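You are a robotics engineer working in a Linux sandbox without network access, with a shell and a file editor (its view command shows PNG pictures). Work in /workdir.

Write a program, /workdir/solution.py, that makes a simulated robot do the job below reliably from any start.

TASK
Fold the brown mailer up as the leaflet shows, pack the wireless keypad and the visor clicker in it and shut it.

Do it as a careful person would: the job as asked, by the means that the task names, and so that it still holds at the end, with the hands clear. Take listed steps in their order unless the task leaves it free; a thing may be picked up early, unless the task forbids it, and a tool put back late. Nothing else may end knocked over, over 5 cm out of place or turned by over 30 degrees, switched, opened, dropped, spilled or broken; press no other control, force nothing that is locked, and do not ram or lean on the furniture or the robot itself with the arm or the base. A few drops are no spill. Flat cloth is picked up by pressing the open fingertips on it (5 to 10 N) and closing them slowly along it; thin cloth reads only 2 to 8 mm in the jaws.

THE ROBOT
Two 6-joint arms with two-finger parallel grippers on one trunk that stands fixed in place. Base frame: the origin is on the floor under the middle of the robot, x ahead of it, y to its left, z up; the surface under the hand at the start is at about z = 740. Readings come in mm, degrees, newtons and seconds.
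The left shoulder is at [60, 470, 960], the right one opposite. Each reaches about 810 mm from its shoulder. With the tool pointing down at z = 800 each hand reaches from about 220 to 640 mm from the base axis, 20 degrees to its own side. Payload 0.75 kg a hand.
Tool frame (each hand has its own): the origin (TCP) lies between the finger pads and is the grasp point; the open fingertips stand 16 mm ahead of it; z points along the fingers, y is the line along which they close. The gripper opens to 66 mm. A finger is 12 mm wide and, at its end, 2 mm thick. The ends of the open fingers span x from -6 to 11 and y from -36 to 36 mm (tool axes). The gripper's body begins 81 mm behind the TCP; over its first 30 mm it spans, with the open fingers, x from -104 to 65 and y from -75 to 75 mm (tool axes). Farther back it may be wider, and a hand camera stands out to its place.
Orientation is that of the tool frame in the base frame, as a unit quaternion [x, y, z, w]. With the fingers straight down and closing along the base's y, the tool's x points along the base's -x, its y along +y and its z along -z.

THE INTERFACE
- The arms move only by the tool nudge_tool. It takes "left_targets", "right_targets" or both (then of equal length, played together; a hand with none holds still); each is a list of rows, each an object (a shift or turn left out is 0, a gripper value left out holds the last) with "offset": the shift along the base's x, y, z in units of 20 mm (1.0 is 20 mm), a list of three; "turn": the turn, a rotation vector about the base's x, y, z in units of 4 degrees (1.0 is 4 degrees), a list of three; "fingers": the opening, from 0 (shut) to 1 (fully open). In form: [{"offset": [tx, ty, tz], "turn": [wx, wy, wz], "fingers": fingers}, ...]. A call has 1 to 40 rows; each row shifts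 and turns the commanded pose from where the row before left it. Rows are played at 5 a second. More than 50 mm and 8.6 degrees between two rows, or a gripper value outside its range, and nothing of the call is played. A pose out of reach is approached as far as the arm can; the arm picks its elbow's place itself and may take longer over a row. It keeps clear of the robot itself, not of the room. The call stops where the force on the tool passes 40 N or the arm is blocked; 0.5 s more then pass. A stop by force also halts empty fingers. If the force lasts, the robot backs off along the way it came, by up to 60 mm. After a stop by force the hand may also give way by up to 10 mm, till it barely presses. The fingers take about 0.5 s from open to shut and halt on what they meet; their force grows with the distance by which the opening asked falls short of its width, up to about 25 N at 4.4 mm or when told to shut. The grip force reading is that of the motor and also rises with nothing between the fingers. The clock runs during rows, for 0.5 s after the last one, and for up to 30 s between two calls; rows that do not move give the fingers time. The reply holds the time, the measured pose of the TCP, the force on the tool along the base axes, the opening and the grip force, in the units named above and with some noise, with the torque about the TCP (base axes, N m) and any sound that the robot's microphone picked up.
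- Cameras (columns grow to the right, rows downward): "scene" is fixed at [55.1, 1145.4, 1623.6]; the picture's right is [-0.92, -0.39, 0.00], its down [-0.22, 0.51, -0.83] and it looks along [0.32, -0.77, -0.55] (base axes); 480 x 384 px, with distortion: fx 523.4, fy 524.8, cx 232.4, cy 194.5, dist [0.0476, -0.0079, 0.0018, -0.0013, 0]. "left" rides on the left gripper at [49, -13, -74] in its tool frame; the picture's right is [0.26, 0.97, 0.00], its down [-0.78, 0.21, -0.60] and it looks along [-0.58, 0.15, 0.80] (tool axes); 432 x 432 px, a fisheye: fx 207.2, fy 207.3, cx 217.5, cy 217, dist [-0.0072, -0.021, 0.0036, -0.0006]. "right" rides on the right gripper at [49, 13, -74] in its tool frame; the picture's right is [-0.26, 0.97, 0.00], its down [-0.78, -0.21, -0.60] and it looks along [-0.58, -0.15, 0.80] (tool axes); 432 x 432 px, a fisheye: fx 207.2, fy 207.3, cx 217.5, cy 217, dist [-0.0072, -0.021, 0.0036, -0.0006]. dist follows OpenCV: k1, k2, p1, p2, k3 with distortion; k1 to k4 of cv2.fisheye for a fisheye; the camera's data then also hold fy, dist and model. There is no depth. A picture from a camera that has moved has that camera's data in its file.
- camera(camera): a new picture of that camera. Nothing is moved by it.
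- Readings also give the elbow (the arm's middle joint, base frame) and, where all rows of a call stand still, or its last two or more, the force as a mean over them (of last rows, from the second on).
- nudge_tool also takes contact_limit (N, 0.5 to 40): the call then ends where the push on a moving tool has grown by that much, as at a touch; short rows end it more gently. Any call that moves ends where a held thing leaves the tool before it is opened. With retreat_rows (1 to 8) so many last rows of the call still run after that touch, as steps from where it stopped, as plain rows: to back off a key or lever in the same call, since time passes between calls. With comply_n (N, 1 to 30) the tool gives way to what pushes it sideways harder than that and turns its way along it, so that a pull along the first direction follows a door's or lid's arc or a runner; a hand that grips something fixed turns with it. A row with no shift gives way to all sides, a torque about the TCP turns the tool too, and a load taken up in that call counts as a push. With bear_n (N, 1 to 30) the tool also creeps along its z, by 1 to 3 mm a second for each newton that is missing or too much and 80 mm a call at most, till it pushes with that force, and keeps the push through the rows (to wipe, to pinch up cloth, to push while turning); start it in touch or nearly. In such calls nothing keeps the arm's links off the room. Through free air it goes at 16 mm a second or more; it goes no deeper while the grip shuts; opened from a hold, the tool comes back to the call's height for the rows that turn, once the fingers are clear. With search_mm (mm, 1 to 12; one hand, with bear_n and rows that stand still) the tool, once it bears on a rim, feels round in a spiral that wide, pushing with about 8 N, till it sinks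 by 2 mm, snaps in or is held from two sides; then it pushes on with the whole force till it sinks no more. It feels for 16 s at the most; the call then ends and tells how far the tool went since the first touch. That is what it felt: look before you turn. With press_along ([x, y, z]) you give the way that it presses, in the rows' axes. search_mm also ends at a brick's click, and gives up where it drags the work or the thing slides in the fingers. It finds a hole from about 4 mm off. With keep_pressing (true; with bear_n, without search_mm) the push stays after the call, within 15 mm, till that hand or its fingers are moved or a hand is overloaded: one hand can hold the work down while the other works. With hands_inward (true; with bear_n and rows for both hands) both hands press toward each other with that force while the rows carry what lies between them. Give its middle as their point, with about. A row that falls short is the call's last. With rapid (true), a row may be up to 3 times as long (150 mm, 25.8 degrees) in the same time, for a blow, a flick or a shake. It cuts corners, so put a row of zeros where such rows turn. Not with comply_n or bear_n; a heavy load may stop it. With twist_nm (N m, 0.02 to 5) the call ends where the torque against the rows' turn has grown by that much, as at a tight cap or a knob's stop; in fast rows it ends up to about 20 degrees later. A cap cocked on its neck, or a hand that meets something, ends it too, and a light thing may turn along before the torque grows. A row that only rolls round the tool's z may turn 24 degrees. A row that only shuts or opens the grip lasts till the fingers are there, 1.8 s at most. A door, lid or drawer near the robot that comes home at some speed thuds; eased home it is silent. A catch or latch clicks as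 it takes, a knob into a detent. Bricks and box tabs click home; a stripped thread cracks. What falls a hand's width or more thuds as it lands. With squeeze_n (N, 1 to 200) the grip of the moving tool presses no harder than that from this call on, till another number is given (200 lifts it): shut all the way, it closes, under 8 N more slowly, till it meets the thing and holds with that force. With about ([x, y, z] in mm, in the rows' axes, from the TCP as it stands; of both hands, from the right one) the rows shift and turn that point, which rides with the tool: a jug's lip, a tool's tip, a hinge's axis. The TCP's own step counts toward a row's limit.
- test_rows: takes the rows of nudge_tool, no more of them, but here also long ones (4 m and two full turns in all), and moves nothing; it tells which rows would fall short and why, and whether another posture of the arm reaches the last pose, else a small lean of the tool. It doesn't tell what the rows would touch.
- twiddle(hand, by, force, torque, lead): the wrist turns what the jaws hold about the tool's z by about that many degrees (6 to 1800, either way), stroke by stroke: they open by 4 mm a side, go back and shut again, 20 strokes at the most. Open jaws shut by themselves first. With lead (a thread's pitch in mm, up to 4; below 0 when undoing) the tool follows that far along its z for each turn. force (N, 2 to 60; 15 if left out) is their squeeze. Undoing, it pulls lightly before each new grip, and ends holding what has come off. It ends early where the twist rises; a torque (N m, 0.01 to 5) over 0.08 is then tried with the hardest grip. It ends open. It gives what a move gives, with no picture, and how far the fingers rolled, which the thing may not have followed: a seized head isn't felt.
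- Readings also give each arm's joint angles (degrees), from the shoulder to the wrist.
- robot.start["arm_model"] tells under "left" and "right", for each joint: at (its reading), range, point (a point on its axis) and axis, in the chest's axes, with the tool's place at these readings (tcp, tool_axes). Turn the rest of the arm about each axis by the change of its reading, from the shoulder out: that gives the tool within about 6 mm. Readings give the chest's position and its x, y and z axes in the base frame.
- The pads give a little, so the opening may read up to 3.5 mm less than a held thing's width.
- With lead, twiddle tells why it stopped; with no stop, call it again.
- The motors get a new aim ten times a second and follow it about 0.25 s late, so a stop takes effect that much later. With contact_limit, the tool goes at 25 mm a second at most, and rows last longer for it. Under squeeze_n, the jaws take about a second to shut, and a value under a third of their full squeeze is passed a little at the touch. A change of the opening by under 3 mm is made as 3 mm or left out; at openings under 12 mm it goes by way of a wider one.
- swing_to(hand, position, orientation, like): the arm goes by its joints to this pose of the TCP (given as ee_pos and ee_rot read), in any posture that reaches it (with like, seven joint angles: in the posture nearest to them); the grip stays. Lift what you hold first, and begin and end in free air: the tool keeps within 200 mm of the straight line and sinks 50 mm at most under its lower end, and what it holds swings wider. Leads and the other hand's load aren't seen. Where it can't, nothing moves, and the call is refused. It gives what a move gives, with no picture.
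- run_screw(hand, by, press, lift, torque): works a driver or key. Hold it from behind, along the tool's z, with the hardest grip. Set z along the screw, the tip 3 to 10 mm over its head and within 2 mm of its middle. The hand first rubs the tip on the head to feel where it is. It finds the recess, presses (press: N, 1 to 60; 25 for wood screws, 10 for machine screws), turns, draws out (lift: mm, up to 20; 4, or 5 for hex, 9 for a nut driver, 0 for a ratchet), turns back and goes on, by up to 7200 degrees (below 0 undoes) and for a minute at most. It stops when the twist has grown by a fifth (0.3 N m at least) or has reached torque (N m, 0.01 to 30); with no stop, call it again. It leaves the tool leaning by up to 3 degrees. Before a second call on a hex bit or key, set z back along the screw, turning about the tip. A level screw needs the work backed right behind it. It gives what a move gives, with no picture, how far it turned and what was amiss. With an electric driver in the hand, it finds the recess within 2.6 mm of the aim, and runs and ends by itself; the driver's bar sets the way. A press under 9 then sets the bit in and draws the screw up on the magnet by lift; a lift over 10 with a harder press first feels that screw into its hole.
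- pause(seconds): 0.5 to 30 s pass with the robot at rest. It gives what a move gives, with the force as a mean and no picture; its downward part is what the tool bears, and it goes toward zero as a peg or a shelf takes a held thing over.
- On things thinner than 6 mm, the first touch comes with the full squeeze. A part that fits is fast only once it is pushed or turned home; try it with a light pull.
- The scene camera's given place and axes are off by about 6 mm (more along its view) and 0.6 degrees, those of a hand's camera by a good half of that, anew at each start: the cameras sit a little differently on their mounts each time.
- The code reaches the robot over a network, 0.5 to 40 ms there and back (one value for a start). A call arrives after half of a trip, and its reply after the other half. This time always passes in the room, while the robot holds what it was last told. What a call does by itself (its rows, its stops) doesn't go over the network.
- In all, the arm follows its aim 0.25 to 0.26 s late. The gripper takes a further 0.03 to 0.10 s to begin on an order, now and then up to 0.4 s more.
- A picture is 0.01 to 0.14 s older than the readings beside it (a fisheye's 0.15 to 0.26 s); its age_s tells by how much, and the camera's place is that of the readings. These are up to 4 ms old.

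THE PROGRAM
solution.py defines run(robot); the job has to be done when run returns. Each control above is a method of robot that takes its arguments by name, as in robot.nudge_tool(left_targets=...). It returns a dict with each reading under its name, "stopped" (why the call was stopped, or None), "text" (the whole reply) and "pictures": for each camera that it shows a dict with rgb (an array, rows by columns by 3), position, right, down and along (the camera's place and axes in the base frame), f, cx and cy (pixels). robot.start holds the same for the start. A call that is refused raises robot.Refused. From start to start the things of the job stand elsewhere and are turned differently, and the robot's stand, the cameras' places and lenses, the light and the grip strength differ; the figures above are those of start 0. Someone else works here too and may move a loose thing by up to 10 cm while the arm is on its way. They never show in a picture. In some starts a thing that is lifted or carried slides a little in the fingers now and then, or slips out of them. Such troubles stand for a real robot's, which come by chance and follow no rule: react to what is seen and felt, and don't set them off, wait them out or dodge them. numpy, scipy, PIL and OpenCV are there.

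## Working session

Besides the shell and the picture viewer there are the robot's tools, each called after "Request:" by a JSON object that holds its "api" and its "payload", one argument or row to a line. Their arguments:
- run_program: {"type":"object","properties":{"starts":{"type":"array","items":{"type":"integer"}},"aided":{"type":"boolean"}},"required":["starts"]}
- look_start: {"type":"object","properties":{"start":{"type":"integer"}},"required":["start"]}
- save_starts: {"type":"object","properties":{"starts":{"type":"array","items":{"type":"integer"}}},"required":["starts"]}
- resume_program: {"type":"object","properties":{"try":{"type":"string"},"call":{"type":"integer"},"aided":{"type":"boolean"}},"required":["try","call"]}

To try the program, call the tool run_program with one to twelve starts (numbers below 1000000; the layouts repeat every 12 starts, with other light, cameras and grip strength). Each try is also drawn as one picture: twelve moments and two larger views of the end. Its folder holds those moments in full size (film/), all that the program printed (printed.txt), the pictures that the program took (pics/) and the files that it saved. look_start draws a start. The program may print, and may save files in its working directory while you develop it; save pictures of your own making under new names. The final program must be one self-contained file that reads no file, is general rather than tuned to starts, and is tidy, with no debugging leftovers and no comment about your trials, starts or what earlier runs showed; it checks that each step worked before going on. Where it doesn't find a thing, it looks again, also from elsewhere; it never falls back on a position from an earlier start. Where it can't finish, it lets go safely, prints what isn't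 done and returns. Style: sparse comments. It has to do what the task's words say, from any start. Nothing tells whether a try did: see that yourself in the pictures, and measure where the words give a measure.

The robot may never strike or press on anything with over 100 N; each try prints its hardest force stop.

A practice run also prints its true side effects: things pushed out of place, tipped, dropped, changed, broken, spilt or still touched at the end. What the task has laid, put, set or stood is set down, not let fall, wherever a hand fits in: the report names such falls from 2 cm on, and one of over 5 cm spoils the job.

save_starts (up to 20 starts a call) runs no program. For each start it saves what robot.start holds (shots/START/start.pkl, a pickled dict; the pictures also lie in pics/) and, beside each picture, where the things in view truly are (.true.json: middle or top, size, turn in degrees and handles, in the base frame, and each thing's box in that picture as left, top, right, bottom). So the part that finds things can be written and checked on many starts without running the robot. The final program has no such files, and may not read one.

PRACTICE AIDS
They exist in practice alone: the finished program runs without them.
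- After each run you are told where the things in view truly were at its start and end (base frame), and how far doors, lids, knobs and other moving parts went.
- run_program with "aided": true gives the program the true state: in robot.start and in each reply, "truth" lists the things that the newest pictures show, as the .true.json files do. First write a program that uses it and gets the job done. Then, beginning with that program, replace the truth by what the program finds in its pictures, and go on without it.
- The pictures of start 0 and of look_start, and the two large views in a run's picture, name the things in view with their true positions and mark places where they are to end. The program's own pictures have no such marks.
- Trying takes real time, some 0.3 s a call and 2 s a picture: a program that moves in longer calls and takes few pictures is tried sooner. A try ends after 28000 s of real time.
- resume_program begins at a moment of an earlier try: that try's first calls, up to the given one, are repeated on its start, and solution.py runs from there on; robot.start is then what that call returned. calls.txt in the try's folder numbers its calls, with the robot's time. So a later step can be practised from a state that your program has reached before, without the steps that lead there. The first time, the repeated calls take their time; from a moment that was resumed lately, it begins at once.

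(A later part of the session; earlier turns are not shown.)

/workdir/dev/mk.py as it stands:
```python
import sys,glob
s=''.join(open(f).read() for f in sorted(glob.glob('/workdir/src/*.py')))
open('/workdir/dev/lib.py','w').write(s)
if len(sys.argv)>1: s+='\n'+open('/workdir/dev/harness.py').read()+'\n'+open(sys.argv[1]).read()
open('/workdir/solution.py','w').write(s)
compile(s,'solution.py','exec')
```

```bash
cd /workdir; cat dev/final.py; cat dev/harness.py; cat dev/x.py; cat src/z_run.py
```

```text
# builds the tidy solution.py
import glob,ast,re,sys
s=''.join(open(f).read() for f in sorted(glob.glob('/workdir/src/*.py')))
s=''.join(l for l in s.splitlines(True) if not l.rstrip().endswith('# DEV'))
tree=ast.parse(s)
names=[n.id for n in ast.walk(tree) if isinstance(n,ast.Name) and isinstance(n.ctx,ast.Load)]+[n.attr for n in ast.walk(tree) if isinstance(n,ast.Attribute) and isinstance(n.ctx,ast.Load)]
for n in ast.walk(tree):
    if isinstance(n,(ast.FunctionDef,ast.ClassDef)) and n.name not in names and not n.name.startswith('__'): print('unused def',n.name)
    if isinstance(n,ast.Name) and isinstance(n.ctx,ast.Store) and n.id not in names and n.id!='_': print('unused name',n.id,n.lineno)
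    if isinstance(n,ast.Attribute) and isinstance(n.ctx,ast.Store) and n.attr not in names: print('unused attr',n.attr,n.lineno)
    if isinstance(n,(ast.Import,ast.ImportFrom)):
        for a in n.names:
            if (a.asname or a.name) not in names: print('unused import',a.name)
    if isinstance(n,ast.FunctionDef):
        loads={m.id for m in ast.walk(n) if isinstance(m,ast.Name) and isinstance(m.ctx,ast.Load)}
        for m in ast.walk(n):
            if isinstance(m,ast.Name) and isinstance(m.ctx,ast.Store) and m.id not in loads and m.id!='_': print('unused local',n.name,m.id)
        for a in n.args.args:
            if a.arg not in loads and a.arg not in('self','_'): print('unused arg',n.name,a.arg)
print('lines',s.count('\n'),'longest',max(map(len,s.splitlines())),'over 140:',sum(len(l)>140 for l in s.splitlines()))
open(sys.argv[1] if len(sys.argv)>1 else '/workdir/solution.py','w').write(s)
# ---- dev harness
import os, pickle, threading, time, sys, builtins, traceback
np.set_printoptions(precision=1, suppress=True, linewidth=200)
ODDS = 30
LOG = None
def print(*a, loud=False, **k):
    if LOG is None or loud: builtins.print(*a, **k)
    if LOG is not None: builtins.print(*a, file=LOG, flush=True, **k)
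class Spy:
    """wraps the robot: watchdog, call count, truth, picture log"""
    def __init__(s, robot):
        s.r = robot; s.start = robot.start; s.Refused = robot.Refused; s.n = 0; s.truth = {}; s.t = time.time(); s.log = []; s.last = robot.start; s.odd = 0
        s.note(robot.start)
        def dog():
            while True:
                time.sleep(5)
                if time.time() - s.t > 400: builtins.print('WATCHDOG', flush=True); os._exit(3)
        threading.Thread(target=dog, daemon=True).start()
    def note(s, r):
        for t in r.get('truth', []) or []: s.truth[t['name'].replace('brown mailer ', '')] = dict(t, call=s.n)
    def __getattr__(s, name):
        def f(**kw):
            try: r = getattr(s.r, name)(**kw)
            except s.Refused as e: print(f'  [{s.n}] REFUSED', str(e)[:200]); raise
            s.n += 1; s.t = time.time(); s.note(r); assert s.n < 6000
            if name != 'camera' and name != 'test_rows':
                s.last = r
                with open('forces.txt', 'a') as g: g.write(f"{s.n} {r['time']:.0f} {name[:5]} {''.join(h[0] for h in HANDS if h + '_targets' in kw)} " + ' | '.join(f"{np.array(r[h + '_ee_pos'])} F {np.array(r[h + '_ft_force'])} {norm(r[h + '_ft_force']):.0f} w {r[h + '_grip_width']}" for h in HANDS) + ' ' + '>'.join(f.name for f in traceback.extract_stack()[-6:-1]) + '\n')
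                odd = [l for l in r['text'].split('\n') if l.split(':')[0].replace(' ', '_') not in KNOWN and 'joints allow' not in l and 'stops so far' not in l]
                if odd: print(f'  [{s.n}] ODD', '; '.join(odd)[:170]); s.odd += bool(r['stopped']); assert s.odd < ODDS, 'too odd'
            return r
        return f
    def M(s):
        m = s.truth['brown mailer']; return on_table(*m['centre'][:2], m['yaw'])
    def angles(s, since=-99):
        return {SHORT(k): t['now'] for k, t in s.truth.items() if 'now' in t and t['call'] > since}
    def brief(s):
        if 'brown mailer' not in s.truth: return ''
        m = s.truth['brown mailer']
        now = {'box': f"{m['centre'][0]:.0f},{m['centre'][1]:.0f},{m['yaw']:.0f}", **{ABBR(SHORT(k)): round(t['now']) for k, t in sorted(s.truth.items()) if 'now' in t}}
        old = s.__dict__.get('shown', {}); s.shown = now
        return (f"TILT {m['tilt']} " if m.get('tilt') else '') + ' '.join(f'{k}={v}' for k, v in now.items() if v != old.get(k, 0))
def SHORT(k): return k.replace(' wall top', ' top').replace(' wall', '').replace('lid wing', 'wing').replace(' flap', '')
def ABBR(k): return k.replace('left ', 'L').replace('right ', 'R').replace('front ear', 'fe').replace('back ear', 'be')
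KNOWN = {'time', 'chest_position', 'chest_axes', 'head_pan,_tilt'} | {h + '_' + k for h in HANDS for k in ('ee_pos', 'ee_rot', 'ft_force', 'moment', 'grip_width', 'finger_force', 'joint_angles', 'elbow', 'mean_force')}
def state(W, h, tip=TIP):
    a = W.hands[h]; Mi = inv(W.frame)
    return f"{h[0]} tip {at(Mi @ a.T, tip)} aim {at(Mi @ a.target, tip)} F {Mi[:3,:3] @ a.force} w {a.width}"
def caller(depth=2): return sys._getframe(depth).f_code.co_name
class Dev(Job):
    G = None; TRUE = False
    def keep(self, V, tag, **kw):
        R = self.hands.robot; aided = 'brown mailer' in R.truth
        if self.G is None and aided: self.G = self.M @ inv(R.M())
        rec = dict(tag=tag, n=R.n, views=[(v.camera, v.n, v.T) for v in V], M=self.M, angles=dict(self.angles), worker=self.worker, true=R.angles(V[0].n - 1), stale=R.angles(), trueM=self.G @ R.M() if aided else None,
                   arms={h: (self.hands[h].q, self.hands[h].width, self.hands[h].error) for h in HANDS}, items={k: R.truth[k] for k in ('wireless keypad', 'visor clicker') if k in R.truth}, G=self.G, **kw)
        with open('sees.pkl', 'ab') as f: pickle.dump(rec, f)
        return rec
    def views(self, *a):
        V = super().views(*a); self.seen = V
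        return V
    def failed(self, e):
        print('   ^ at', self.hands.robot.n, [f.name for f in traceback.extract_tb(e.__traceback__)][1:])
        self.fails = getattr(self, 'fails', 0) + 1; assert self.fails < 14, 'too many failures'
        self.snap('failed', ('left', 'right', 'scene'))
    def snap(self, tag, cams=None):
        H = self.hands; V = [H.look(c) for c in cams or (self.worker, 'scene')]
        for v in V:
            if v.camera == 'scene' and self.scene is not None: v.T = self.scene
        self.keep(V, tag, free=()); print(f'[{H.robot.n}] {tag}:', H.robot.brief(), '|', state(self, self.worker)); mark(self)
    def see(self, *free, **kw):
        R = self.hands.robot; before = self.M, dict(self.angles); err = None
        try: super().see(*free, **kw)
        except Trouble as e:
            if 'to be seen' not in str(e): raise
            err = e
        now = self.M, self.angles; self.M, self.angles = before
        rec = self.keep(self.seen, caller(), free=[self.named(n) for n in free], kw=kw, got=now, share=self.share, contents=dict(self.contents), obstacles={k: v[1] for k, v in self.obstacles.items()}); self.M, self.angles = now
        off = {k: a for k, a in rec['true'].items() if abs(self.angles.get(k, 0) - a) > (13 if k.split()[-1] in ('top', 'inner', 'ear') else 5)}
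        D = np.eye(4) if rec['trueM'] is None else inv(rec['trueM']) @ self.M
        print(f'[{R.n}] {caller()}:', R.brief(), '| saw', ' '.join(f'{ABBR(self.named(n))}={self.angle(n):.0f}' for n in free), f'{self.share:.2f}',
              'OFF ' + ' '.join(f'{ABBR(k)}={self.angles.get(k, 0):.0f}/{a:.0f}' for k, a in off.items()) if off else '', f'FIT {D[:2,3]} {heading(D[:,0]):.1f}' if norm(D[:2,3]) > 3.5 or abs(heading(D[:,0])) > 1.7 else '')
        if rec['trueM'] is not None:
            assert R.truth['brown mailer'].get('tilt', 0) < 40, 'box tipped'
            bad = {k: a for k, a in off.items() if abs(self.angles.get(k, 0) - a) > 22}
            if self.TRUE and (bad or err or norm(D[:2, 3]) > 9): print('  CORRECTED'); self.angles.update(rec['true']); self.M = rec['trueM']; err = None
        mark(self)
        if err: raise err
    def see_blank(self):
        super().see_blank(); R = self.hands.robot
        if 'brown mailer' in R.truth: self.G = self.M @ inv(R.M())
def mark(W, name=None):
    R = W.hands.robot; n = R.n + W.base; os.makedirs('m', exist_ok=True)
    d = {k: v for k, v in W.__dict__.items() if k not in ('hands', 'obstacles', 'seen', 'base')}
    pickle.dump(dict(arms={h: {k: v for k, v in W.hands[h].__dict__.items() if k != 'load'} for h in HANDS}, n=n, world=d, obstacles={k: v[1] for k, v in W.obstacles.items()}, truth=R.truth, clicks=W.hands.clicks, gains=W.hands.gains), open(f'm/{n}.pkl', 'wb'))
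    if name: print(f'MARK {name} call {n} t {R.last["time"]:.0f} cpu {time.process_time():.0f}')
_look = Hands.look
def look(self, camera):
    v = _look(self, camera); v.n = self.robot.n; return v
Hands.look = look
def begin(robot, path=None, quiet=True, cls=None):
    global LOG
    if quiet: LOG = open('log.txt', 'w')
    R = Spy(robot); H = Hands(R); W = (cls or Dev)(H); W.base = 0
    import re; W.start = int((re.findall(r'start(\d+)', os.getcwd()) or [-1])[-1]); print(os.getcwd())
    if path:
        C = pickle.load(open(path, 'rb')); W.base = C['n']; W.__dict__.update(C['world']); H.clicks = C['clicks']
        for h in HANDS: H[h].__dict__.update(C['arms'][h]); H[h].lag = np.clip(H[h].lag, LAG - 1.2, LAG + 1.2)
        W.obstacles = {k: (BLOCKS.get(k, ROUND_LEAFLET), T) for k, T in C['obstacles'].items()}
        from PIL import Image; import glob
        d = os.path.dirname(os.path.dirname(path))
        for c in ('left', 'right', 'scene'):
            fs = sorted((int(os.path.basename(f).split('_')[0]), f) for f in glob.glob(f'{d}/pics/*_{c}.png') if '/000_' not in f)
            if 'gains' in C: H.gains = C['gains']
            elif fs: H.gains[c] = white_balance(dict(rgb=np.array(Image.open(fs[0][1]).convert('RGB'))))
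        R.truth = {k: dict(t, call=-9) for k, t in C['truth'].items()}; R.n = W.base; W.base = 0
    return R, H, W
def play(W, first=0, last=99):
    R = W.hands.robot
    for k, step in enumerate(W.steps()):
        if first <= k <= last:
            try: ok = W.attempt(*step)
            except Exception as e:
                print(traceback.format_exc()[-900:]); print(f'CRASH {e!r} in', [f.name for f in traceback.extract_tb(e.__traceback__)][1:], loud=True); ok = False
            if not ok: print(f'FAILED step {k} {step[0]} at call {R.n + W.base} t {R.last["time"]:.0f}', loud=True); return False
            mark(W, str(k))
    print(f'done, t {R.last["time"]:.0f} cpu {time.process_time():.0f} stops {R.odd} retries {getattr(W, "fails", 0)}', loud=True); return True
def inbox(W, name):
    R = W.hands.robot; t = R.truth[{'clicker': 'visor clicker', 'keypad': 'wireless keypad'}[name]]
    return at(inv(R.M()), t['centre']), round(wrap(t['yaw'] - R.truth['brown mailer']['yaw'])), t.get('tilt'), t['call']
def run(robot):
    R,H,W=begin(robot)
    play(W)


# ----------------------------------------------------------- the whole job

FAILED_FITS = ValueError, IndexError, QhullError  # raised where the pictures hold too little to fit a model to


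class Job(Shutter):
    """The steps in their order, each tried again if it fails."""

    def steps(self):
        return [("find the things", self.survey),
                ("bring the mailer within reach", self.make_room),
                ("raise the back wall", self.back_wall),
                ("raise the front wall", self.front_wall),
                ("turn the left ears in", self.ears, "left"),
                ("turn the right ears in", self.ears, "right"),
                ("roll the right side wall in", self.side_wall, "right"),
                ("roll the left side wall in", self.side_wall, "left"),
                ("bring the box near", self.bring_near),
                ("pack the clicker", self.pack, "clicker"),
                ("pack the keypad", self.pack, "keypad"),
                ("fold the left wing", self.wing, "left"),
                ("fold the tuck", self.tuck),
                ("fold the right wing", self.wing, "right"),
                ("shut the lid", self.shut)]

    def back_off(self, hand):
        """Lets go of the card and draws a hand back the roomiest way."""
        H, arm = self.hands, self.hands[hand]
        H.press(hand, 0)
        pinching = not arm.load and arm.opening < arm.width - 1
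        H.grip(hand, min(arm.width + 25, 66) if pinching else arm.opening, squeeze_n=200)
        room, card, T, length = self.room(hand), card_points(self.frames()), arm.target, 70 if pinching else 50

        def gap(way):
            path = [arm.solve(shifted(T, share * length * way)) for share in (0.25, 0.5, 0.75, 1)]
            if any(q is None for q in path):
                return -np.inf
            return sum(min(room(parts), gap_to(parts, card)) for parts in (arm_parts(arm, q) for q in path))

        mixes = ((0, 1, 0), (1, 1, 0), (1, 0, 0), (1, 1, 1), (0.3, 0, 1))[:2 if pinching else None]
        way = max((unit(a * UP - b * T[:3, 2] + c * SIDE[hand] * self.M[:3, 0]) for a, b, c in mixes), key=gap)
        if gap(way) > -np.inf:
            H.move(hand, shifted(T, length * way), 8)

    def recover(self):
        """Frees the hands, whatever they were doing, and looks at the mailer anew."""
        H = self.hands
        if self.table is None:
            return
        for hand in sorted(HANDS, key=lambda h: h != self.worker):
            if H[hand].target[2, 3] < TABLE + 200 or gap_to(arm_parts(H[hand], H[hand].goal), card_points(self.frames())) < 15:
                self.back_off(hand)
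        creases = [self.named(name) for name in self.bending]
        if self.spot is not None:
            try:
                self.see(*creases, unsure=True, parked=False)
            except Trouble as trouble:
                print("Looking again:", trouble)
        for hand in HANDS:
            if H[hand].load:
                self.put_down(hand)
        self.park(*HANDS)
        if self.spot is not None:
            self.see(*creases, closely=True, unsure=True)

    def attempt(self, what, step, *args):
        """Returns whether a step could be done."""
        for tries in range(6):
            try:
                if tries:
                    self.recover()
                step(*args)
                return True
            except (Trouble, self.hands.robot.Refused, *FAILED_FITS) as trouble:
                print(f"Trying to {what}: {trouble}")
                self.failed(trouble)  # DEV
        return False

    def work(self):
        steps = self.steps()
        while steps and self.attempt(*steps[0]):
            del steps[0]
        if steps:
            self.attempt("let go", self.recover)
            print("Not done:", "; ".join(what for what, *_ in steps))
        else:
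            print("The keypad and the clicker are packed and the mailer is shut.")


def run(robot):
    Job(Hands(robot)).work()
```

```bash
cd /workdir; python3 dev/mk.py dev/x.py; tail -5 solution.py; grep -n "87 < self" solution.py
```

```text
    return at(inv(R.M()), t['centre']), round(wrap(t['yaw'] - R.truth['brown mailer']['yaw'])), t.get('tilt'), t['call']

def run(robot):
    R,H,W=begin(robot)
    play(W)
2140:            if 87 < self.angle("back") < 90.5:
```

Request:
{"api": "run_program", "payload": {
  "starts": [298,118,119,134,202,212,213,282,270,243,265,276],
  "aided": true
}}

```text
start 298: the program ran to its end; ended at 1803 s after 1116 calls; force stops 1, the hardest at 40 N; side effects: none; picture: runs/090_start298/film.png
truly, at the start (base frame, mm): brown mailer middle [442.0, -7.0, 741.0], turned -145.0 degrees; wireless keypad middle [355.0, -295.0, 749.0], turned -79.0 degrees; brown mailer inside top [444.0, -11.0, 743.0], turned -145.0 degrees; visor clicker middle [677.0, 215.0, 748.0], turned -93.0 degrees; brown mailer right back ear middle [402.0, -141.0, 741.0], turned to 0.0 degrees (shut 90.0, open 0.0); brown mailer right lid wing middle [461.0, -206.0, 741.0], turned to 0.0 degrees (shut 90.0, open 0.0); brown mailer right inner wall middle [290.0, -115.0, 741.0], turned to 0.0 degrees (shut 90.0, open 0.0); brown mailer right wall top middle [317.0, -96.0, 741.0], turned to 0.0 degrees (shut 90.0, open 0.0); brown mailer right outer wall middle [345.0, -77.0, 741.0], turned to -0.0 degrees (shut 90.0, open 0.0); brown mailer back wall middle [492.0, -78.0, 741.0], turned to -0.0 degrees (shut 90.0, open 0.0); brown mailer lid middle [542.0, -148.0, 741.0], turned to -0.0 degrees (shut 90.0, open 0.0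); brown mailer right front ear middle [303.0, -1.0, 741.0], turned to -0.0 degrees (shut 90.0, open 0.0); brown mailer tuck flap middle [589.0, -214.0, 741.0], turned to -0.0 degrees (shut 90.0, open 0.0); brown mailer front wall middle [392.0, 63.0, 741.0], turned to 0.0 degrees (shut 90.0, open 0.0); brown mailer left lid wing middle [623.0, -91.0, 741.0], turned to 0.0 degrees (shut 90.0, open 0.0); brown mailer left back ear middle [581.0, -13.0, 741.0], turned to 0.0 degrees (shut 90.0, open 0.0)
truly, at the end (base frame, mm): brown mailer right wall top middle [400.0, -123.0, 802.0], turned to 93.6 degrees (shut 90.0, open 0.0); brown mailer left wall top middle [394.0, 47.0, 802.0], turned to 93.7 degrees (shut 90.0, open 0.0); brown mailer right outer wall middle [400.0, -126.0, 772.0], turned to 89.6 degrees (shut 90.0, open 0.0); brown mailer right lid wing middle [400.0, -115.0, 778.0], turned to 89.0 degrees (shut 90.0, open 0.0); brown mailer right inner wall middle [400.0, -119.0, 772.0], turned to 85.8 degrees (shut 90.0, open 0.0); brown mailer left outer wall middle [394.0, 51.0, 772.0], turned to 89.6 degrees (shut 90.0, open 0.0); brown mailer left lid wing middle [395.0, 40.0, 778.0], turned to 89.0 degrees (shut 90.0, open 0.0); brown mailer left inner wall middle [394.0, 44.0, 772.0], turned to 85.6 degrees (shut 90.0, open 0.0); brown mailer lid middle [397.0, -38.0, 800.0], turned to 91.2 degrees (shut 90.0, open 0.0); brown mailer front wall middle [340.0, -40.0, 772.0], turned to 89.2 degrees (shut 90.0, open 0.0); brown mailer back wall middle [453.0, -36.0, 772.0], turned to 91.2 degrees (shut 90.0, open 0.0)
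truly, parts that move: brown mailer right back ear turns from 90 (shut) to 0 (open) degrees: 0 at the start, 0 to 143.3 on the way, 89.5 at the end; brown mailer right lid wing turns from 90 (shut) to 0 (open) degrees: 0 at the start, -2.3 to 147.5 on the way, 89 at the end; brown mailer right inner wall turns from 90 (shut) to 0 (open) degrees: 0 at the start, 0 to 111.7 on the way, 85.8 at the end; brown mailer right wall top turns from 90 (shut) to 0 (open) degrees: 0 at the start, 0 to 96.2 on the way, 93.6 at the end; brown mailer right outer wall turns from 90 (shut) to 0 (open) degrees: -0 at the start, -0.1 to 90.4 on the way, 89.6 at the end; brown mailer back wall turns from 90 (shut) to 0 (open) degrees: -0 at the start, -0 to 129.1 on the way, 91.2 at the end; brown mailer lid turns from 90 (shut) to 0 (open) degrees: -0 at the start, -3.7 to 91.2 on the way, 91.2 at the end; brown mailer right front ear turns from 90 (shut) to 0 (open) degrees: -0 at the start, -74.9 to 147.3 on the way, 89.5 at the end
done, t 1802 cpu 111 stops 4 retries 1

start 118: the program ran to its end; ended at 1920 s after 1216 calls; force stops 0; side effects: none; picture: runs/090_start118/film.png
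truly, at the start (base frame, mm): brown mailer middle [442.0, -7.0, 741.0], turned -145.0 degrees; wireless keypad middle [355.0, -295.0, 749.0], turned -79.0 degrees; brown mailer inside top [444.0, -11.0, 743.0], turned -145.0 degrees; visor clicker middle [677.0, 215.0, 748.0], turned -93.0 degrees; brown mailer front wall middle [392.0, 63.0, 741.0], turned to 0.0 degrees (shut 90.0, open 0.0); brown mailer right front ear middle [303.0, -1.0, 741.0], turned to -0.0 degrees (shut 90.0, open 0.0); brown mailer right inner wall middle [290.0, -115.0, 741.0], turned to 0.0 degrees (shut 90.0, open 0.0); brown mailer right wall top middle [317.0, -96.0, 741.0], turned to 0.0 degrees (shut 90.0, open 0.0); brown mailer right back ear middle [402.0, -141.0, 741.0], turned to 0.0 degrees (shut 90.0, open 0.0); brown mailer right outer wall middle [345.0, -77.0, 741.0], turned to -0.0 degrees (shut 90.0, open 0.0); brown mailer left front ear middle [482.0, 126.0, 741.0], turned to -0.0 degrees (shut 90.0, open 0.0); brown mailer right lid wing middle [461.0, -206.0, 741.0], turned to 0.0 degrees (shut 90.0, open 0.0); brown mailer left outer wall middle [539.0, 62.0, 741.0], turned to -0.0 degrees (shut 90.0, open 0.0); brown mailer back wall middle [492.0, -78.0, 741.0], turned to -0.0 degrees (shut 90.0, open 0.0); brown mailer left wall top middle [566.0, 81.0, 741.0], turned to 0.0 degrees (shut 90.0, open 0.0); brown mailer lid middle [542.0, -148.0, 741.0], turned to -0.0 degrees (shut 90.0, open 0.0)
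truly, at the end (base frame, mm): brown mailer left wall top middle [389.0, 54.0, 802.0], turned to 93.7 degrees (shut 90.0, open 0.0); brown mailer right wall top middle [396.0, -117.0, 802.0], turned to 93.7 degrees (shut 90.0, open 0.0); brown mailer left outer wall middle [389.0, 57.0, 772.0], turned to 89.6 degrees (shut 90.0, open 0.0); brown mailer right outer wall middle [396.0, -120.0, 772.0], turned to 89.6 degrees (shut 90.0, open 0.0); brown mailer left lid wing middle [390.0, 46.0, 778.0], turned to 89.0 degrees (shut 90.0, open 0.0); brown mailer left inner wall middle [389.0, 50.0, 772.0], turned to 85.6 degrees (shut 90.0, open 0.0); brown mailer right lid wing middle [396.0, -109.0, 778.0], turned to 89.0 degrees (shut 90.0, open 0.0); brown mailer right inner wall middle [396.0, -113.0, 772.0], turned to 85.6 degrees (shut 90.0, open 0.0); brown mailer lid middle [393.0, -31.0, 800.0], turned to 91.3 degrees (shut 90.0, open 0.0); brown mailer front wall middle [336.0, -34.0, 772.0], turned to 89.3 degrees (shut 90.0, open 0.0); brown mailer back wall middle [448.0, -29.0, 772.0], turned to 91.1 degrees (shut 90.0, open 0.0)
truly, parts that move: brown mailer front wall turns from 90 (shut) to 0 (open) degrees: 0 at the start, 0 to 159 on the way, 89.3 at the end; brown mailer right front ear turns from 90 (shut) to 0 (open) degrees: -0 at the start, -71.7 to 146.8 on the way, 89.5 at the end; brown mailer right inner wall turns from 90 (shut) to 0 (open) degrees: 0 at the start, -0.1 to 100.1 on the way, 85.6 at the end; brown mailer right wall top turns from 90 (shut) to 0 (open) degrees: 0 at the start, 0 to 98.3 on the way, 93.7 at the end; brown mailer right back ear turns from 90 (shut) to 0 (open) degrees: 0 at the start, -0.2 to 142.9 on the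 way, 89.5 at the end; brown mailer right outer wall turns from 90 (shut) to 0 (open) degrees: -0 at the start, -0.7 to 90.4 on the way, 89.6 at the end; brown mailer left front ear turns from 90 (shut) to 0 (open) degrees: -0 at the start, -71.7 to 140.8 on the way, 89.5 at the end; brown mailer right lid wing turns from 90 (shut) to 0 (open) degrees: 0 at the start, -9.3 to 148.8 on the way, 89 at the end
done, t 1920 cpu 117 stops 6 retries 1

start 119: the program ran to its end; ended at 2694 s after 1476 calls; force stops 0; side effects: none; picture: runs/090_start119/film.png
truly, at the start (base frame, mm): brown mailer middle [240.0, 119.0, 741.0], turned -88.0 degrees; wireless keypad middle [450.0, -162.0, 749.0], turned 43.0 degrees; brown mailer inside top [244.0, 119.0, 743.0], turned -88.0 degrees; visor clicker middle [347.0, 335.0, 748.0], turned 41.0 degrees; mailer leaflet middle [554.0, 415.0, 873.0], turned -90.0 degrees; brown mailer right back ear middle [330.0, 13.0, 741.0], turned to 0.0 degrees (shut 90.0, open 0.0); brown mailer right inner wall middle [247.0, -67.0, 742.0], turned to 0.0 degrees (shut 90.0, open 0.0); brown mailer right lid wing middle [417.0, 27.0, 742.0], turned to 0.0 degrees (shut 90.0, open 0.0); brown mailer right wall top middle [246.0, -33.0, 742.0], turned to -0.0 degrees (shut 90.0, open 0.0); brown mailer left inner wall middle [233.0, 305.0, 742.0], turned to 0.0 degrees (shut 90.0, open 0.0); brown mailer left back ear middle [321.0, 232.0, 742.0], turned to 0.0 degrees (shut 90.0, open 0.0); brown mailer right outer wall middle [245.0, 0.0, 742.0], turned to 0.0 degrees (shut 90.0, open 0.0); brown mailer left lid wing middle [409.0, 225.0, 742.0], turned to 0.0 degrees (shut 90.0, open 0.0); brown mailer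 left wall top middle [234.0, 272.0, 742.0], turned to -0.0 degrees (shut 90.0, open 0.0); brown mailer left outer wall middle [235.0, 238.0, 742.0], turned to 0.0 degrees (shut 90.0, open 0.0); brown mailer back wall middle [327.0, 123.0, 741.0], turned to 0.0 degrees (shut 90.0, open 0.0)
truly, at the end (base frame, mm): brown mailer right wall top middle [320.0, -126.0, 802.0], turned to 92.7 degrees (shut 90.0, open 0.0); brown mailer left wall top middle [317.0, 44.0, 802.0], turned to 93.5 degrees (shut 90.0, open 0.0); brown mailer right outer wall middle [320.0, -129.0, 772.0], turned to 89.6 degrees (shut 90.0, open 0.0); brown mailer left outer wall middle [317.0, 48.0, 772.0], turned to 89.6 degrees (shut 90.0, open 0.0); brown mailer right lid wing middle [321.0, -118.0, 778.0], turned to 89.9 degrees (shut 90.0, open 0.0); brown mailer left lid wing middle [318.0, 37.0, 778.0], turned to 89.0 degrees (shut 90.0, open 0.0); brown mailer right inner wall middle [320.0, -122.0, 772.0], turned to 86.7 degrees (shut 90.0, open 0.0); brown mailer left inner wall middle [317.0, 41.0, 772.0], turned to 85.9 degrees (shut 90.0, open 0.0); brown mailer lid middle [319.0, -41.0, 800.0], turned to 91.2 degrees (shut 90.0, open 0.0); brown mailer front wall middle [262.0, -42.0, 772.0], turned to 89.2 degrees (shut 90.0, open 0.0); brown mailer tuck flap middle [265.0, -42.0, 771.0], turned to 88.4 degrees (shut 90.0, open 0.0); brown mailer back wall middle [375.0, -40.0, 772.0], turned to 91.2 degrees (shut 90.0, open 0.0); mailer leaflet middle [554.0, 415.0, 873.0], turned -90.0 degrees
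truly, parts that move: brown mailer right back ear turns from 90 (shut) to 0 (open) degrees: 0 at the start, -0.2 to 146.1 on the way, 89.5 at the end; brown mailer right inner wall turns from 90 (shut) to 0 (open) degrees: 0 at the start, 0 to 99.7 on the way, 86.7 at the end; brown mailer right lid wing turns from 90 (shut) to 0 (open) degrees: 0 at the start, -1.4 to 151.4 on the way, 89.9 at the end; brown mailer right wall top turns from 90 (shut) to 0 (open) degrees: -0 at the start, -0 to 99.5 on the way, 92.7 at the end; brown mailer left inner wall turns from 90 (shut) to 0 (open) degrees: 0 at the start, -0.1 to 111.5 on the way, 85.9 at the end; brown mailer left back ear turns from 90 (shut) to 0 (open) degrees: 0 at the start, -0.1 to 147.8 on the way, 89.5 at the end; brown mailer right outer wall turns from 90 (shut) to 0 (open) degrees: 0 at the start, -0.1 to 90.4 on the way, 89.6 at the end; brown mailer left lid wing turns from 90 (shut) to 0 (open) degrees: 0 at the start, 0 to 149.4 on the way, 89 at the end
done, t 2693 cpu 169 stops 4 retries 5

start 134: the program ran to its end; ended at 2001 s after 1220 calls; force stops 1, the hardest at 40 N; side effects: none; picture: runs/090_start134/film.png
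truly, at the start (base frame, mm): brown mailer middle [429.0, -14.0, 741.0], turned -140.0 degrees; wireless keypad middle [366.0, -286.0, 749.0], turned -157.0 degrees; brown mailer inside top [431.0, -17.0, 743.0], turned -140.0 degrees; visor clicker middle [715.0, 193.0, 748.0], turned -56.0 degrees; brown mailer right wall top middle [311.0, -112.0, 741.0], turned to 0.0 degrees (shut 90.0, open 0.0); brown mailer right inner wall middle [286.0, -133.0, 741.0], turned to 0.0 degrees (shut 90.0, open 0.0); brown mailer right outer wall middle [337.0, -90.0, 741.0], turned to -0.0 degrees (shut 90.0, open 0.0); brown mailer right back ear middle [399.0, -150.0, 741.0], turned to 0.0 degrees (shut 90.0, open 0.0); brown mailer right front ear middle [289.0, -19.0, 741.0], turned to -0.0 degrees (shut 90.0, open 0.0); brown mailer right lid wing middle [463.0, -211.0, 741.0], turned to 0.0 degrees (shut 90.0, open 0.0); brown mailer back wall middle [485.0, -81.0, 741.0], turned to -0.0 degrees (shut 90.0, open 0.0); brown mailer front wall middle [373.0, 53.0, 741.0], turned to 0.0 degrees (shut 90.0, open 0.0); brown mailer lid middle [539.0, -146.0, 741.0], turned to -0.0 degrees (shut 90.0, open 0.0); brown mailer tuck flap middle [592.0, -209.0, 741.0], turned to -0.0 degrees (shut 90.0, open 0.0); brown mailer left back ear middle [568.0, -9.0, 741.0], turned to 0.0 degrees (shut 90.0, open 0.0); brown mailer left outer wall middle [520.0, 62.0, 741.0], turned to -0.0 degrees (shut 90.0, open 0.0)
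truly, at the end (base frame, mm): brown mailer left wall top middle [400.0, 50.0, 802.0], turned to 93.4 degrees (shut 90.0, open 0.0); brown mailer right wall top middle [393.0, -120.0, 802.0], turned to 92.9 degrees (shut 90.0, open 0.0); brown mailer left outer wall middle [400.0, 53.0, 772.0], turned to 89.6 degrees (shut 90.0, open 0.0); brown mailer right outer wall middle [393.0, -124.0, 772.0], turned to 89.6 degrees (shut 90.0, open 0.0); brown mailer left lid wing middle [401.0, 42.0, 778.0], turned to 89.0 degrees (shut 90.0, open 0.0); brown mailer right lid wing middle [394.0, -112.0, 778.0], turned to 89.0 degrees (shut 90.0, open 0.0); brown mailer left inner wall middle [400.0, 46.0, 772.0], turned to 85.9 degrees (shut 90.0, open 0.0); brown mailer right inner wall middle [393.0, -116.0, 772.0], turned to 86.4 degrees (shut 90.0, open 0.0); brown mailer lid middle [397.0, -35.0, 800.0], turned to 91.2 degrees (shut 90.0, open 0.0); brown mailer front wall middle [340.0, -33.0, 772.0], turned to 89.2 degrees (shut 90.0, open 0.0); brown mailer back wall middle [452.0, -38.0, 772.0], turned to 91.2 degrees (shut 90.0, open 0.0)
truly, parts that move: brown mailer right wall top turns from 90 (shut) to 0 (open) degrees: 0 at the start, 0 to 98.7 on the way, 92.9 at the end; brown mailer right inner wall turns from 90 (shut) to 0 (open) degrees: 0 at the start, -0.1 to 109.4 on the way, 86.4 at the end; brown mailer right outer wall turns from 90 (shut) to 0 (open) degrees: -0 at the start, -0.8 to 90.4 on the way, 89.6 at the end; brown mailer right back ear turns from 90 (shut) to 0 (open) degrees: 0 at the start, -0.2 to 142.7 on the way, 89.5 at the end; brown mailer right front ear turns from 90 (shut) to 0 (open) degrees: -0 at the start, -74.9 to 147.5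 on the way, 89.5 at the end; brown mailer right lid wing turns from 90 (shut) to 0 (open) degrees: 0 at the start, -7.5 to 146.4 on the way, 89 at the end; brown mailer back wall turns from 90 (shut) to 0 (open) degrees: -0 at the start, -0 to 133.6 on the way, 91.2 at the end; brown mailer front wall turns from 90 (shut) to 0 (open) degrees: 0 at the start, 0 to 160 on the way, 89.2 at the end
done, t 2001 cpu 115 stops 8 retries 2

start 202: the program ran to its end; ended at 2046 s after 1301 calls; force stops 0; side effects: none; picture: runs/090_start202/film.png
truly, at the start (base frame, mm): brown mailer middle [442.0, -8.0, 741.0], turned -145.0 degrees; wireless keypad middle [355.0, -295.0, 749.0], turned -79.0 degrees; brown mailer inside top [444.0, -11.0, 743.0], turned -145.0 degrees; visor clicker middle [677.0, 215.0, 748.0], turned -93.0 degrees; brown mailer right back ear middle [402.0, -141.0, 741.0], turned to 0.0 degrees (shut 90.0, open 0.0); brown mailer right lid wing middle [461.0, -206.0, 741.0], turned to 0.0 degrees (shut 90.0, open 0.0); brown mailer right outer wall middle [345.0, -77.0, 741.0], turned to -0.0 degrees (shut 90.0, open 0.0); brown mailer right wall top middle [317.0, -96.0, 741.0], turned to 0.0 degrees (shut 90.0, open 0.0); brown mailer right inner wall middle [290.0, -116.0, 741.0], turned to 0.0 degrees (shut 90.0, open 0.0); brown mailer back wall middle [492.0, -79.0, 741.0], turned to -0.0 degrees (shut 90.0, open 0.0); brown mailer lid middle [542.0, -148.0, 741.0], turned to -0.0 degrees (shut 90.0, open 0.0); brown mailer right front ear middle [303.0, -2.0, 741.0], turned to -0.0 degrees (shut 90.0, open 0.0); brown mailer tuck flap middle [589.0, -215.0, 741.0], turned to -0.0 degrees (shut 90.0, open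 0.0); brown mailer front wall middle [392.0, 63.0, 741.0], turned to 0.0 degrees (shut 90.0, open 0.0); brown mailer left back ear middle [581.0, -14.0, 741.0], turned to 0.0 degrees (shut 90.0, open 0.0); brown mailer left lid wing middle [623.0, -91.0, 741.0], turned to 0.0 degrees (shut 90.0, open 0.0)
truly, at the end (base frame, mm): brown mailer right wall top middle [404.0, -123.0, 802.0], turned to 93.1 degrees (shut 90.0, open 0.0); brown mailer left wall top middle [402.0, 47.0, 802.0], turned to 92.9 degrees (shut 90.0, open 0.0); brown mailer right outer wall middle [404.0, -126.0, 772.0], turned to 89.6 degrees (shut 90.0, open 0.0); brown mailer right lid wing middle [404.0, -115.0, 778.0], turned to 89.0 degrees (shut 90.0, open 0.0); brown mailer left outer wall middle [402.0, 51.0, 772.0], turned to 89.6 degrees (shut 90.0, open 0.0); brown mailer right inner wall middle [404.0, -119.0, 772.0], turned to 86.2 degrees (shut 90.0, open 0.0); brown mailer left lid wing middle [403.0, 40.0, 778.0], turned to 89.0 degrees (shut 90.0, open 0.0); brown mailer left inner wall middle [402.0, 43.0, 772.0], turned to 86.4 degrees (shut 90.0, open 0.0); brown mailer lid middle [403.0, -38.0, 800.0], turned to 91.2 degrees (shut 90.0, open 0.0); brown mailer front wall middle [346.0, -39.0, 772.0], turned to 89.2 degrees (shut 90.0, open 0.0); brown mailer back wall middle [459.0, -37.0, 772.0], turned to 91.2 degrees (shut 90.0, open 0.0)
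truly, parts that move: brown mailer right back ear turns from 90 (shut) to 0 (open) degrees: 0 at the start, -0.3 to 141.6 on the way, 89.5 at the end; brown mailer right lid wing turns from 90 (shut) to 0 (open) degrees: 0 at the start, -6.3 to 148.5 on the way, 89 at the end; brown mailer right outer wall turns from 90 (shut) to 0 (open) degrees: -0 at the start, -0.2 to 90.4 on the way, 89.6 at the end; brown mailer right wall top turns from 90 (shut) to 0 (open) degrees: 0 at the start, 0 to 99.1 on the way, 93.1 at the end; brown mailer right inner wall turns from 90 (shut) to 0 (open) degrees: 0 at the start, -0.1 to 111.5 on the way, 86.2 at the end; brown mailer back wall turns from 90 (shut) to 0 (open) degrees: -0 at the start, -0 to 132.7 on the way, 91.2 at the end; brown mailer lid turns from 90 (shut) to 0 (open) degrees: -0 at the start, -4.2 to 91.3 on the way, 91.2 at the end; brown mailer right front ear turns from 90 (shut) to 0 (open) degrees: -0 at the start, -70.9 to 147.4 on the way, 89.5 at the end
done, t 2046 cpu 116 stops 4 retries 0

start 212: the program ran to its end; ended at 2089 s after 1304 calls; force stops 2, the hardest at 40 N; side effects: none; picture: runs/090_start212/film.png
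truly, at the start (base frame, mm): brown mailer middle [326.0, 230.0, 741.0], turned -111.0 degrees; wireless keypad middle [424.0, -112.0, 749.0], turned -139.0 degrees; brown mailer inside top [330.0, 228.0, 743.0], turned -111.0 degrees; visor clicker middle [478.0, 490.0, 748.0], turned -10.0 degrees; brown mailer left inner wall middle [393.0, 404.0, 741.0], turned to 0.0 degrees (shut 90.0, open 0.0); brown mailer right inner wall middle [260.0, 56.0, 741.0], turned to 0.0 degrees (shut 90.0, open 0.0); brown mailer right wall top middle [272.0, 87.0, 741.0], turned to 0.0 degrees (shut 90.0, open 0.0); brown mailer left front ear middle [286.0, 363.0, 741.0], turned to -0.0 degrees (shut 90.0, open 0.0); brown mailer left wall top middle [381.0, 372.0, 741.0], turned to 0.0 degrees (shut 90.0, open 0.0); brown mailer right outer wall middle [284.0, 118.0, 741.0], turned to -0.0 degrees (shut 90.0, open 0.0); brown mailer left outer wall middle [369.0, 341.0, 741.0], turned to -0.0 degrees (shut 90.0, open 0.0); brown mailer right back ear middle [367.0, 96.0, 741.0], turned to 0.0 degrees (shut 90.0, open 0.0); brown mailer right front ear middle [207.0, 158.0, 741.0], turned to -0.0 degrees (shut 90.0, open 0.0); brown mailer right lid wing middle [453.0, 75.0, 741.0], turned to 0.0 degrees (shut 90.0, open 0.0); brown mailer left back ear middle [446.0, 302.0, 741.0], turned to 0.0 degrees (shut 90.0, open 0.0); brown mailer front wall middle [245.0, 261.0, 741.0], turned to 0.0 degrees (shut 90.0, open 0.0)
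truly, at the end (base frame, mm): brown mailer left wall top middle [341.0, 80.0, 802.0], turned to 93.2 degrees (shut 90.0, open 0.0); brown mailer right wall top middle [337.0, -90.0, 802.0], turned to 92.4 degrees (shut 90.0, open 0.0); brown mailer left outer wall middle [341.0, 84.0, 772.0], turned to 89.6 degrees (shut 90.0, open 0.0); brown mailer left lid wing middle [341.0, 73.0, 778.0], turned to 89.0 degrees (shut 90.0, open 0.0); brown mailer right outer wall middle [336.0, -93.0, 772.0], turned to 89.6 degrees (shut 90.0, open 0.0); brown mailer left inner wall middle [341.0, 77.0, 772.0], turned to 86.1 degrees (shut 90.0, open 0.0); brown mailer right lid wing middle [337.0, -82.0, 778.0], turned to 89.2 degrees (shut 90.0, open 0.0); brown mailer right inner wall middle [337.0, -86.0, 772.0], turned to 86.9 degrees (shut 90.0, open 0.0); brown mailer lid middle [339.0, -5.0, 800.0], turned to 91.2 degrees (shut 90.0, open 0.0); brown mailer front wall middle [282.0, -3.0, 772.0], turned to 89.2 degrees (shut 90.0, open 0.0)
truly, parts that move: brown mailer left inner wall turns from 90 (shut) to 0 (open) degrees: 0 at the start, -0.1 to 109.6 on the way, 86.1 at the end; brown mailer right inner wall turns from 90 (shut) to 0 (open) degrees: 0 at the start, 0 to 110.8 on the way, 86.9 at the end; brown mailer right wall top turns from 90 (shut) to 0 (open) degrees: 0 at the start, -1.6 to 97.9 on the way, 92.4 at the end; brown mailer left front ear turns from 90 (shut) to 0 (open) degrees: -0 at the start, -74.9 to 143.2 on the way, 89.5 at the end; brown mailer left wall top turns from 90 (shut) to 0 (open) degrees: 0 at the start, 0 to 99.5 on the way, 93.2 at the end; brown mailer right outer wall turns from 90 (shut) to 0 (open) degrees: -0 at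 the start, -0.7 to 90.4 on the way, 89.6 at the end; brown mailer left outer wall turns from 90 (shut) to 0 (open) degrees: -0 at the start, -0.1 to 90.4 on the way, 89.6 at the end; brown mailer right back ear turns from 90 (shut) to 0 (open) degrees: 0 at the start, -0.1 to 139 on the way, 89.5 at the end
done, t 2088 cpu 119 stops 4 retries 3

start 213: the program ran to its end; ended at 1755 s after 1047 calls; force stops 0; side effects: none; picture: runs/090_start213/film.png
truly, at the start (base frame, mm): brown mailer middle [309.0, 34.0, 741.0], turned -94.0 degrees; wireless keypad middle [499.0, -308.0, 749.0], turned -143.0 degrees; brown mailer inside top [313.0, 33.0, 743.0], turned -94.0 degrees; visor clicker middle [303.0, 350.0, 748.0], turned 119.0 degrees; brown mailer left inner wall middle [324.0, 219.0, 741.0], turned to 0.0 degrees (shut 90.0, open 0.0); brown mailer left wall top middle [321.0, 186.0, 741.0], turned to 0.0 degrees (shut 90.0, open 0.0); brown mailer left outer wall middle [319.0, 152.0, 741.0], turned to -0.0 degrees (shut 90.0, open 0.0); brown mailer left back ear middle [403.0, 137.0, 741.0], turned to 0.0 degrees (shut 90.0, open 0.0); brown mailer left front ear middle [233.0, 150.0, 741.0], turned to -0.0 degrees (shut 90.0, open 0.0); brown mailer left lid wing middle [490.0, 119.0, 741.0], turned to 0.0 degrees (shut 90.0, open 0.0); brown mailer right inner wall middle [295.0, -152.0, 741.0], turned to 0.0 degrees (shut 90.0, open 0.0); brown mailer right wall top middle [298.0, -119.0, 741.0], turned to 0.0 degrees (shut 90.0, open 0.0); brown mailer right outer wall middle [300.0, -85.0, 741.0], turned to -0.0 degrees (shut 90.0, open 0.0); brown mailer right back ear middle [386.0, -83.0, 741.0], turned to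 0.0 degrees (shut 90.0, open 0.0); brown mailer back wall middle [396.0, 27.0, 741.0], turned to -0.0 degrees (shut 90.0, open 0.0); brown mailer right front ear middle [216.0, -69.0, 741.0], turned to -0.0 degrees (shut 90.0, open 0.0)
truly, at the end (base frame, mm): brown mailer left wall top middle [340.0, 77.0, 802.0], turned to 93.4 degrees (shut 90.0, open 0.0); brown mailer right wall top middle [336.0, -94.0, 802.0], turned to 92.0 degrees (shut 90.0, open 0.0); brown mailer left outer wall middle [340.0, 80.0, 772.0], turned to 89.6 degrees (shut 90.0, open 0.0); brown mailer left lid wing middle [340.0, 69.0, 778.0], turned to 89.0 degrees (shut 90.0, open 0.0); brown mailer right outer wall middle [336.0, -97.0, 772.0], turned to 89.6 degrees (shut 90.0, open 0.0); brown mailer left inner wall middle [340.0, 73.0, 772.0], turned to 85.9 degrees (shut 90.0, open 0.0); brown mailer right lid wing middle [337.0, -86.0, 778.0], turned to 89.0 degrees (shut 90.0, open 0.0); brown mailer right inner wall middle [336.0, -90.0, 772.0], turned to 87.3 degrees (shut 90.0, open 0.0); brown mailer lid middle [338.0, -8.0, 800.0], turned to 91.5 degrees (shut 90.0, open 0.0); brown mailer front wall middle [281.0, -7.0, 772.0], turned to 89.3 degrees (shut 90.0, open 0.0); brown mailer back wall middle [394.0, -10.0, 772.0], turned to 90.9 degrees (shut 90.0, open 0.0); mailer leaflet middle [654.0, 365.0, 873.0], turned -90.0 degrees
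truly, parts that move: brown mailer left inner wall turns from 90 (shut) to 0 (open) degrees: 0 at the start, -0.1 to 106.4 on the way, 85.9 at the end; brown mailer left wall top turns from 90 (shut) to 0 (open) degrees: 0 at the start, -0.1 to 99.6 on the way, 93.4 at the end; brown mailer left outer wall turns from 90 (shut) to 0 (open) degrees: -0 at the start, -0 to 90.4 on the way, 89.6 at the end; brown mailer left back ear turns from 90 (shut) to 0 (open) degrees: 0 at the start, -0.1 to 139.9 on the way, 89.5 at the end; brown mailer left front ear turns from 90 (shut) to 0 (open) degrees: -0 at the start, -74.8 to 143.9 on the way, 89.5 at the end; brown mailer left lid wing turns from 90 (shut) to 0 (open) degrees: 0 at the start, 0 to 149.5 on the way, 89 at the end; brown mailer right inner wall turns from 90 (shut) to 0 (open) degrees: 0 at the start, -0.1 to 111.3 on the way, 87.3 at the end; brown mailer right wall top turns from 90 (shut) to 0 (open) degrees: 0 at the start, -1.7 to 98 on the way, 92 at the end
done, t 1755 cpu 108 stops 2 retries 0

start 282: the program ran to its end; ended at 1787 s after 1057 calls; force stops 0; side effects: none; picture: runs/090_start282/film.png
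truly, at the start (base frame, mm): brown mailer middle [331.0, 96.0, 741.0], turned -111.0 degrees; wireless keypad middle [470.0, -185.0, 749.0], turned 13.0 degrees; brown mailer inside top [334.0, 94.0, 743.0], turned -111.0 degrees; visor clicker middle [436.0, 369.0, 748.0], turned 82.0 degrees; brown mailer left front ear middle [291.0, 229.0, 741.0], turned to -0.0 degrees (shut 90.0, open 0.0); brown mailer left wall top middle [386.0, 238.0, 741.0], turned to 0.0 degrees (shut 90.0, open 0.0); brown mailer left outer wall middle [374.0, 206.0, 741.0], turned to -0.0 degrees (shut 90.0, open 0.0); brown mailer left inner wall middle [398.0, 269.0, 741.0], turned to 0.0 degrees (shut 90.0, open 0.0); brown mailer right outer wall middle [288.0, -15.0, 741.0], turned to -0.0 degrees (shut 90.0, open 0.0); brown mailer right wall top middle [275.0, -47.0, 741.0], turned to 0.0 degrees (shut 90.0, open 0.0); brown mailer right inner wall middle [263.0, -78.0, 741.0], turned to 0.0 degrees (shut 90.0, open 0.0); brown mailer right front ear middle [211.0, 24.0, 741.0], turned to -0.0 degrees (shut 90.0, open 0.0); brown mailer right back ear middle [371.0, -38.0, 741.0], turned to 0.0 degrees (shut 90.0, open 0.0); brown mailer left back ear middle [450.0, 167.0, 741.0], turned to 0.0 degrees (shut 90.0, open 0.0); brown mailer front wall middle [250.0, 127.0, 741.0], turned to 0.0 degrees (shut 90.0, open 0.0); brown mailer back wall middle [412.0, 64.0, 741.0], turned to -0.0 degrees (shut 90.0, open 0.0)
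truly, at the end (base frame, mm): brown mailer left wall top middle [334.0, 77.0, 802.0], turned to 93.0 degrees (shut 90.0, open 0.0); brown mailer right wall top middle [330.0, -93.0, 802.0], turned to 91.6 degrees (shut 90.0, open 0.0); brown mailer left outer wall middle [334.0, 81.0, 772.0], turned to 89.6 degrees (shut 90.0, open 0.0); brown mailer left lid wing middle [334.0, 70.0, 778.0], turned to 89.0 degrees (shut 90.0, open 0.0); brown mailer right outer wall middle [330.0, -96.0, 772.0], turned to 89.6 degrees (shut 90.0, open 0.0); brown mailer left inner wall middle [334.0, 74.0, 772.0], turned to 86.3 degrees (shut 90.0, open 0.0); brown mailer right lid wing middle [331.0, -85.0, 778.0], turned to 89.0 degrees (shut 90.0, open 0.0); brown mailer right inner wall middle [330.0, -89.0, 772.0], turned to 87.7 degrees (shut 90.0, open 0.0); brown mailer lid middle [332.0, -8.0, 800.0], turned to 91.3 degrees (shut 90.0, open 0.0); brown mailer front wall middle [275.0, -6.0, 772.0], turned to 89.3 degrees (shut 90.0, open 0.0); brown mailer back wall middle [388.0, -9.0, 772.0], turned to 91.2 degrees (shut 90.0, open 0.0); mailer leaflet middle [654.0, 465.0, 873.0], turned -90.0 degrees
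truly, parts that move: brown mailer left front ear turns from 90 (shut) to 0 (open) degrees: -0 at the start, -74.7 to 146.8 on the way, 89.5 at the end; brown mailer left wall top turns from 90 (shut) to 0 (open) degrees: 0 at the start, 0 to 99.5 on the way, 93 at the end; brown mailer left outer wall turns from 90 (shut) to 0 (open) degrees: -0 at the start, -0.1 to 90.4 on the way, 89.6 at the end; brown mailer left inner wall turns from 90 (shut) to 0 (open) degrees: 0 at the start, -0.1 to 106.3 on the way, 86.3 at the end; brown mailer right outer wall turns from 90 (shut) to 0 (open) degrees: -0 at the start, -0.1 to 90.4 on the way, 89.6 at the end; brown mailer right wall top turns from 90 (shut) to 0 (open) degrees: 0 at the start, -0.5 to 94.3 on the way, 91.6 at the end; brown mailer right inner wall turns from 90 (shut) to 0 (open) degrees: 0 at the start, 0 to 110.1 on the way, 87.7 at the end; brown mailer right front ear turns from 90 (shut) to 0 (open) degrees: -0 at the start, -74.7 to 147.2 on the way, 89.5 at the end
done, t 1787 cpu 105 stops 3 retries 0

start 270: the program ran to its end; ended at 1799 s after 1121 calls; force stops 0; side effects: none; picture: runs/090_start270/film.png
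truly, at the start (base frame, mm): brown mailer middle [331.0, 96.0, 741.0], turned -111.0 degrees; wireless keypad middle [470.0, -185.0, 749.0], turned 13.0 degrees; brown mailer inside top [334.0, 94.0, 743.0], turned -111.0 degrees; visor clicker middle [436.0, 369.0, 748.0], turned 82.0 degrees; brown mailer left inner wall middle [398.0, 269.0, 741.0], turned to 0.0 degrees (shut 90.0, open 0.0); brown mailer left wall top middle [386.0, 238.0, 741.0], turned to 0.0 degrees (shut 90.0, open 0.0); brown mailer left outer wall middle [374.0, 207.0, 741.0], turned to -0.0 degrees (shut 90.0, open 0.0); brown mailer left front ear middle [290.0, 229.0, 741.0], turned to -0.0 degrees (shut 90.0, open 0.0); brown mailer left back ear middle [450.0, 167.0, 741.0], turned to 0.0 degrees (shut 90.0, open 0.0); brown mailer right wall top middle [275.0, -47.0, 741.0], turned to 0.0 degrees (shut 90.0, open 0.0); brown mailer right outer wall middle [288.0, -15.0, 741.0], turned to -0.0 degrees (shut 90.0, open 0.0); brown mailer right inner wall middle [263.0, -78.0, 741.0], turned to 0.0 degrees (shut 90.0, open 0.0); brown mailer right back ear middle [371.0, -38.0, 741.0], turned to 0.0 degrees (shut 90.0, open 0.0); brown mailer right front ear middle [211.0, 24.0, 741.0], turned to -0.0 degrees (shut 90.0, open 0.0); brown mailer front wall middle [250.0, 127.0, 741.0], turned to 0.0 degrees (shut 90.0, open 0.0); brown mailer left lid wing middle [528.0, 126.0, 741.0], turned to 0.0 degrees (shut 90.0, open 0.0)
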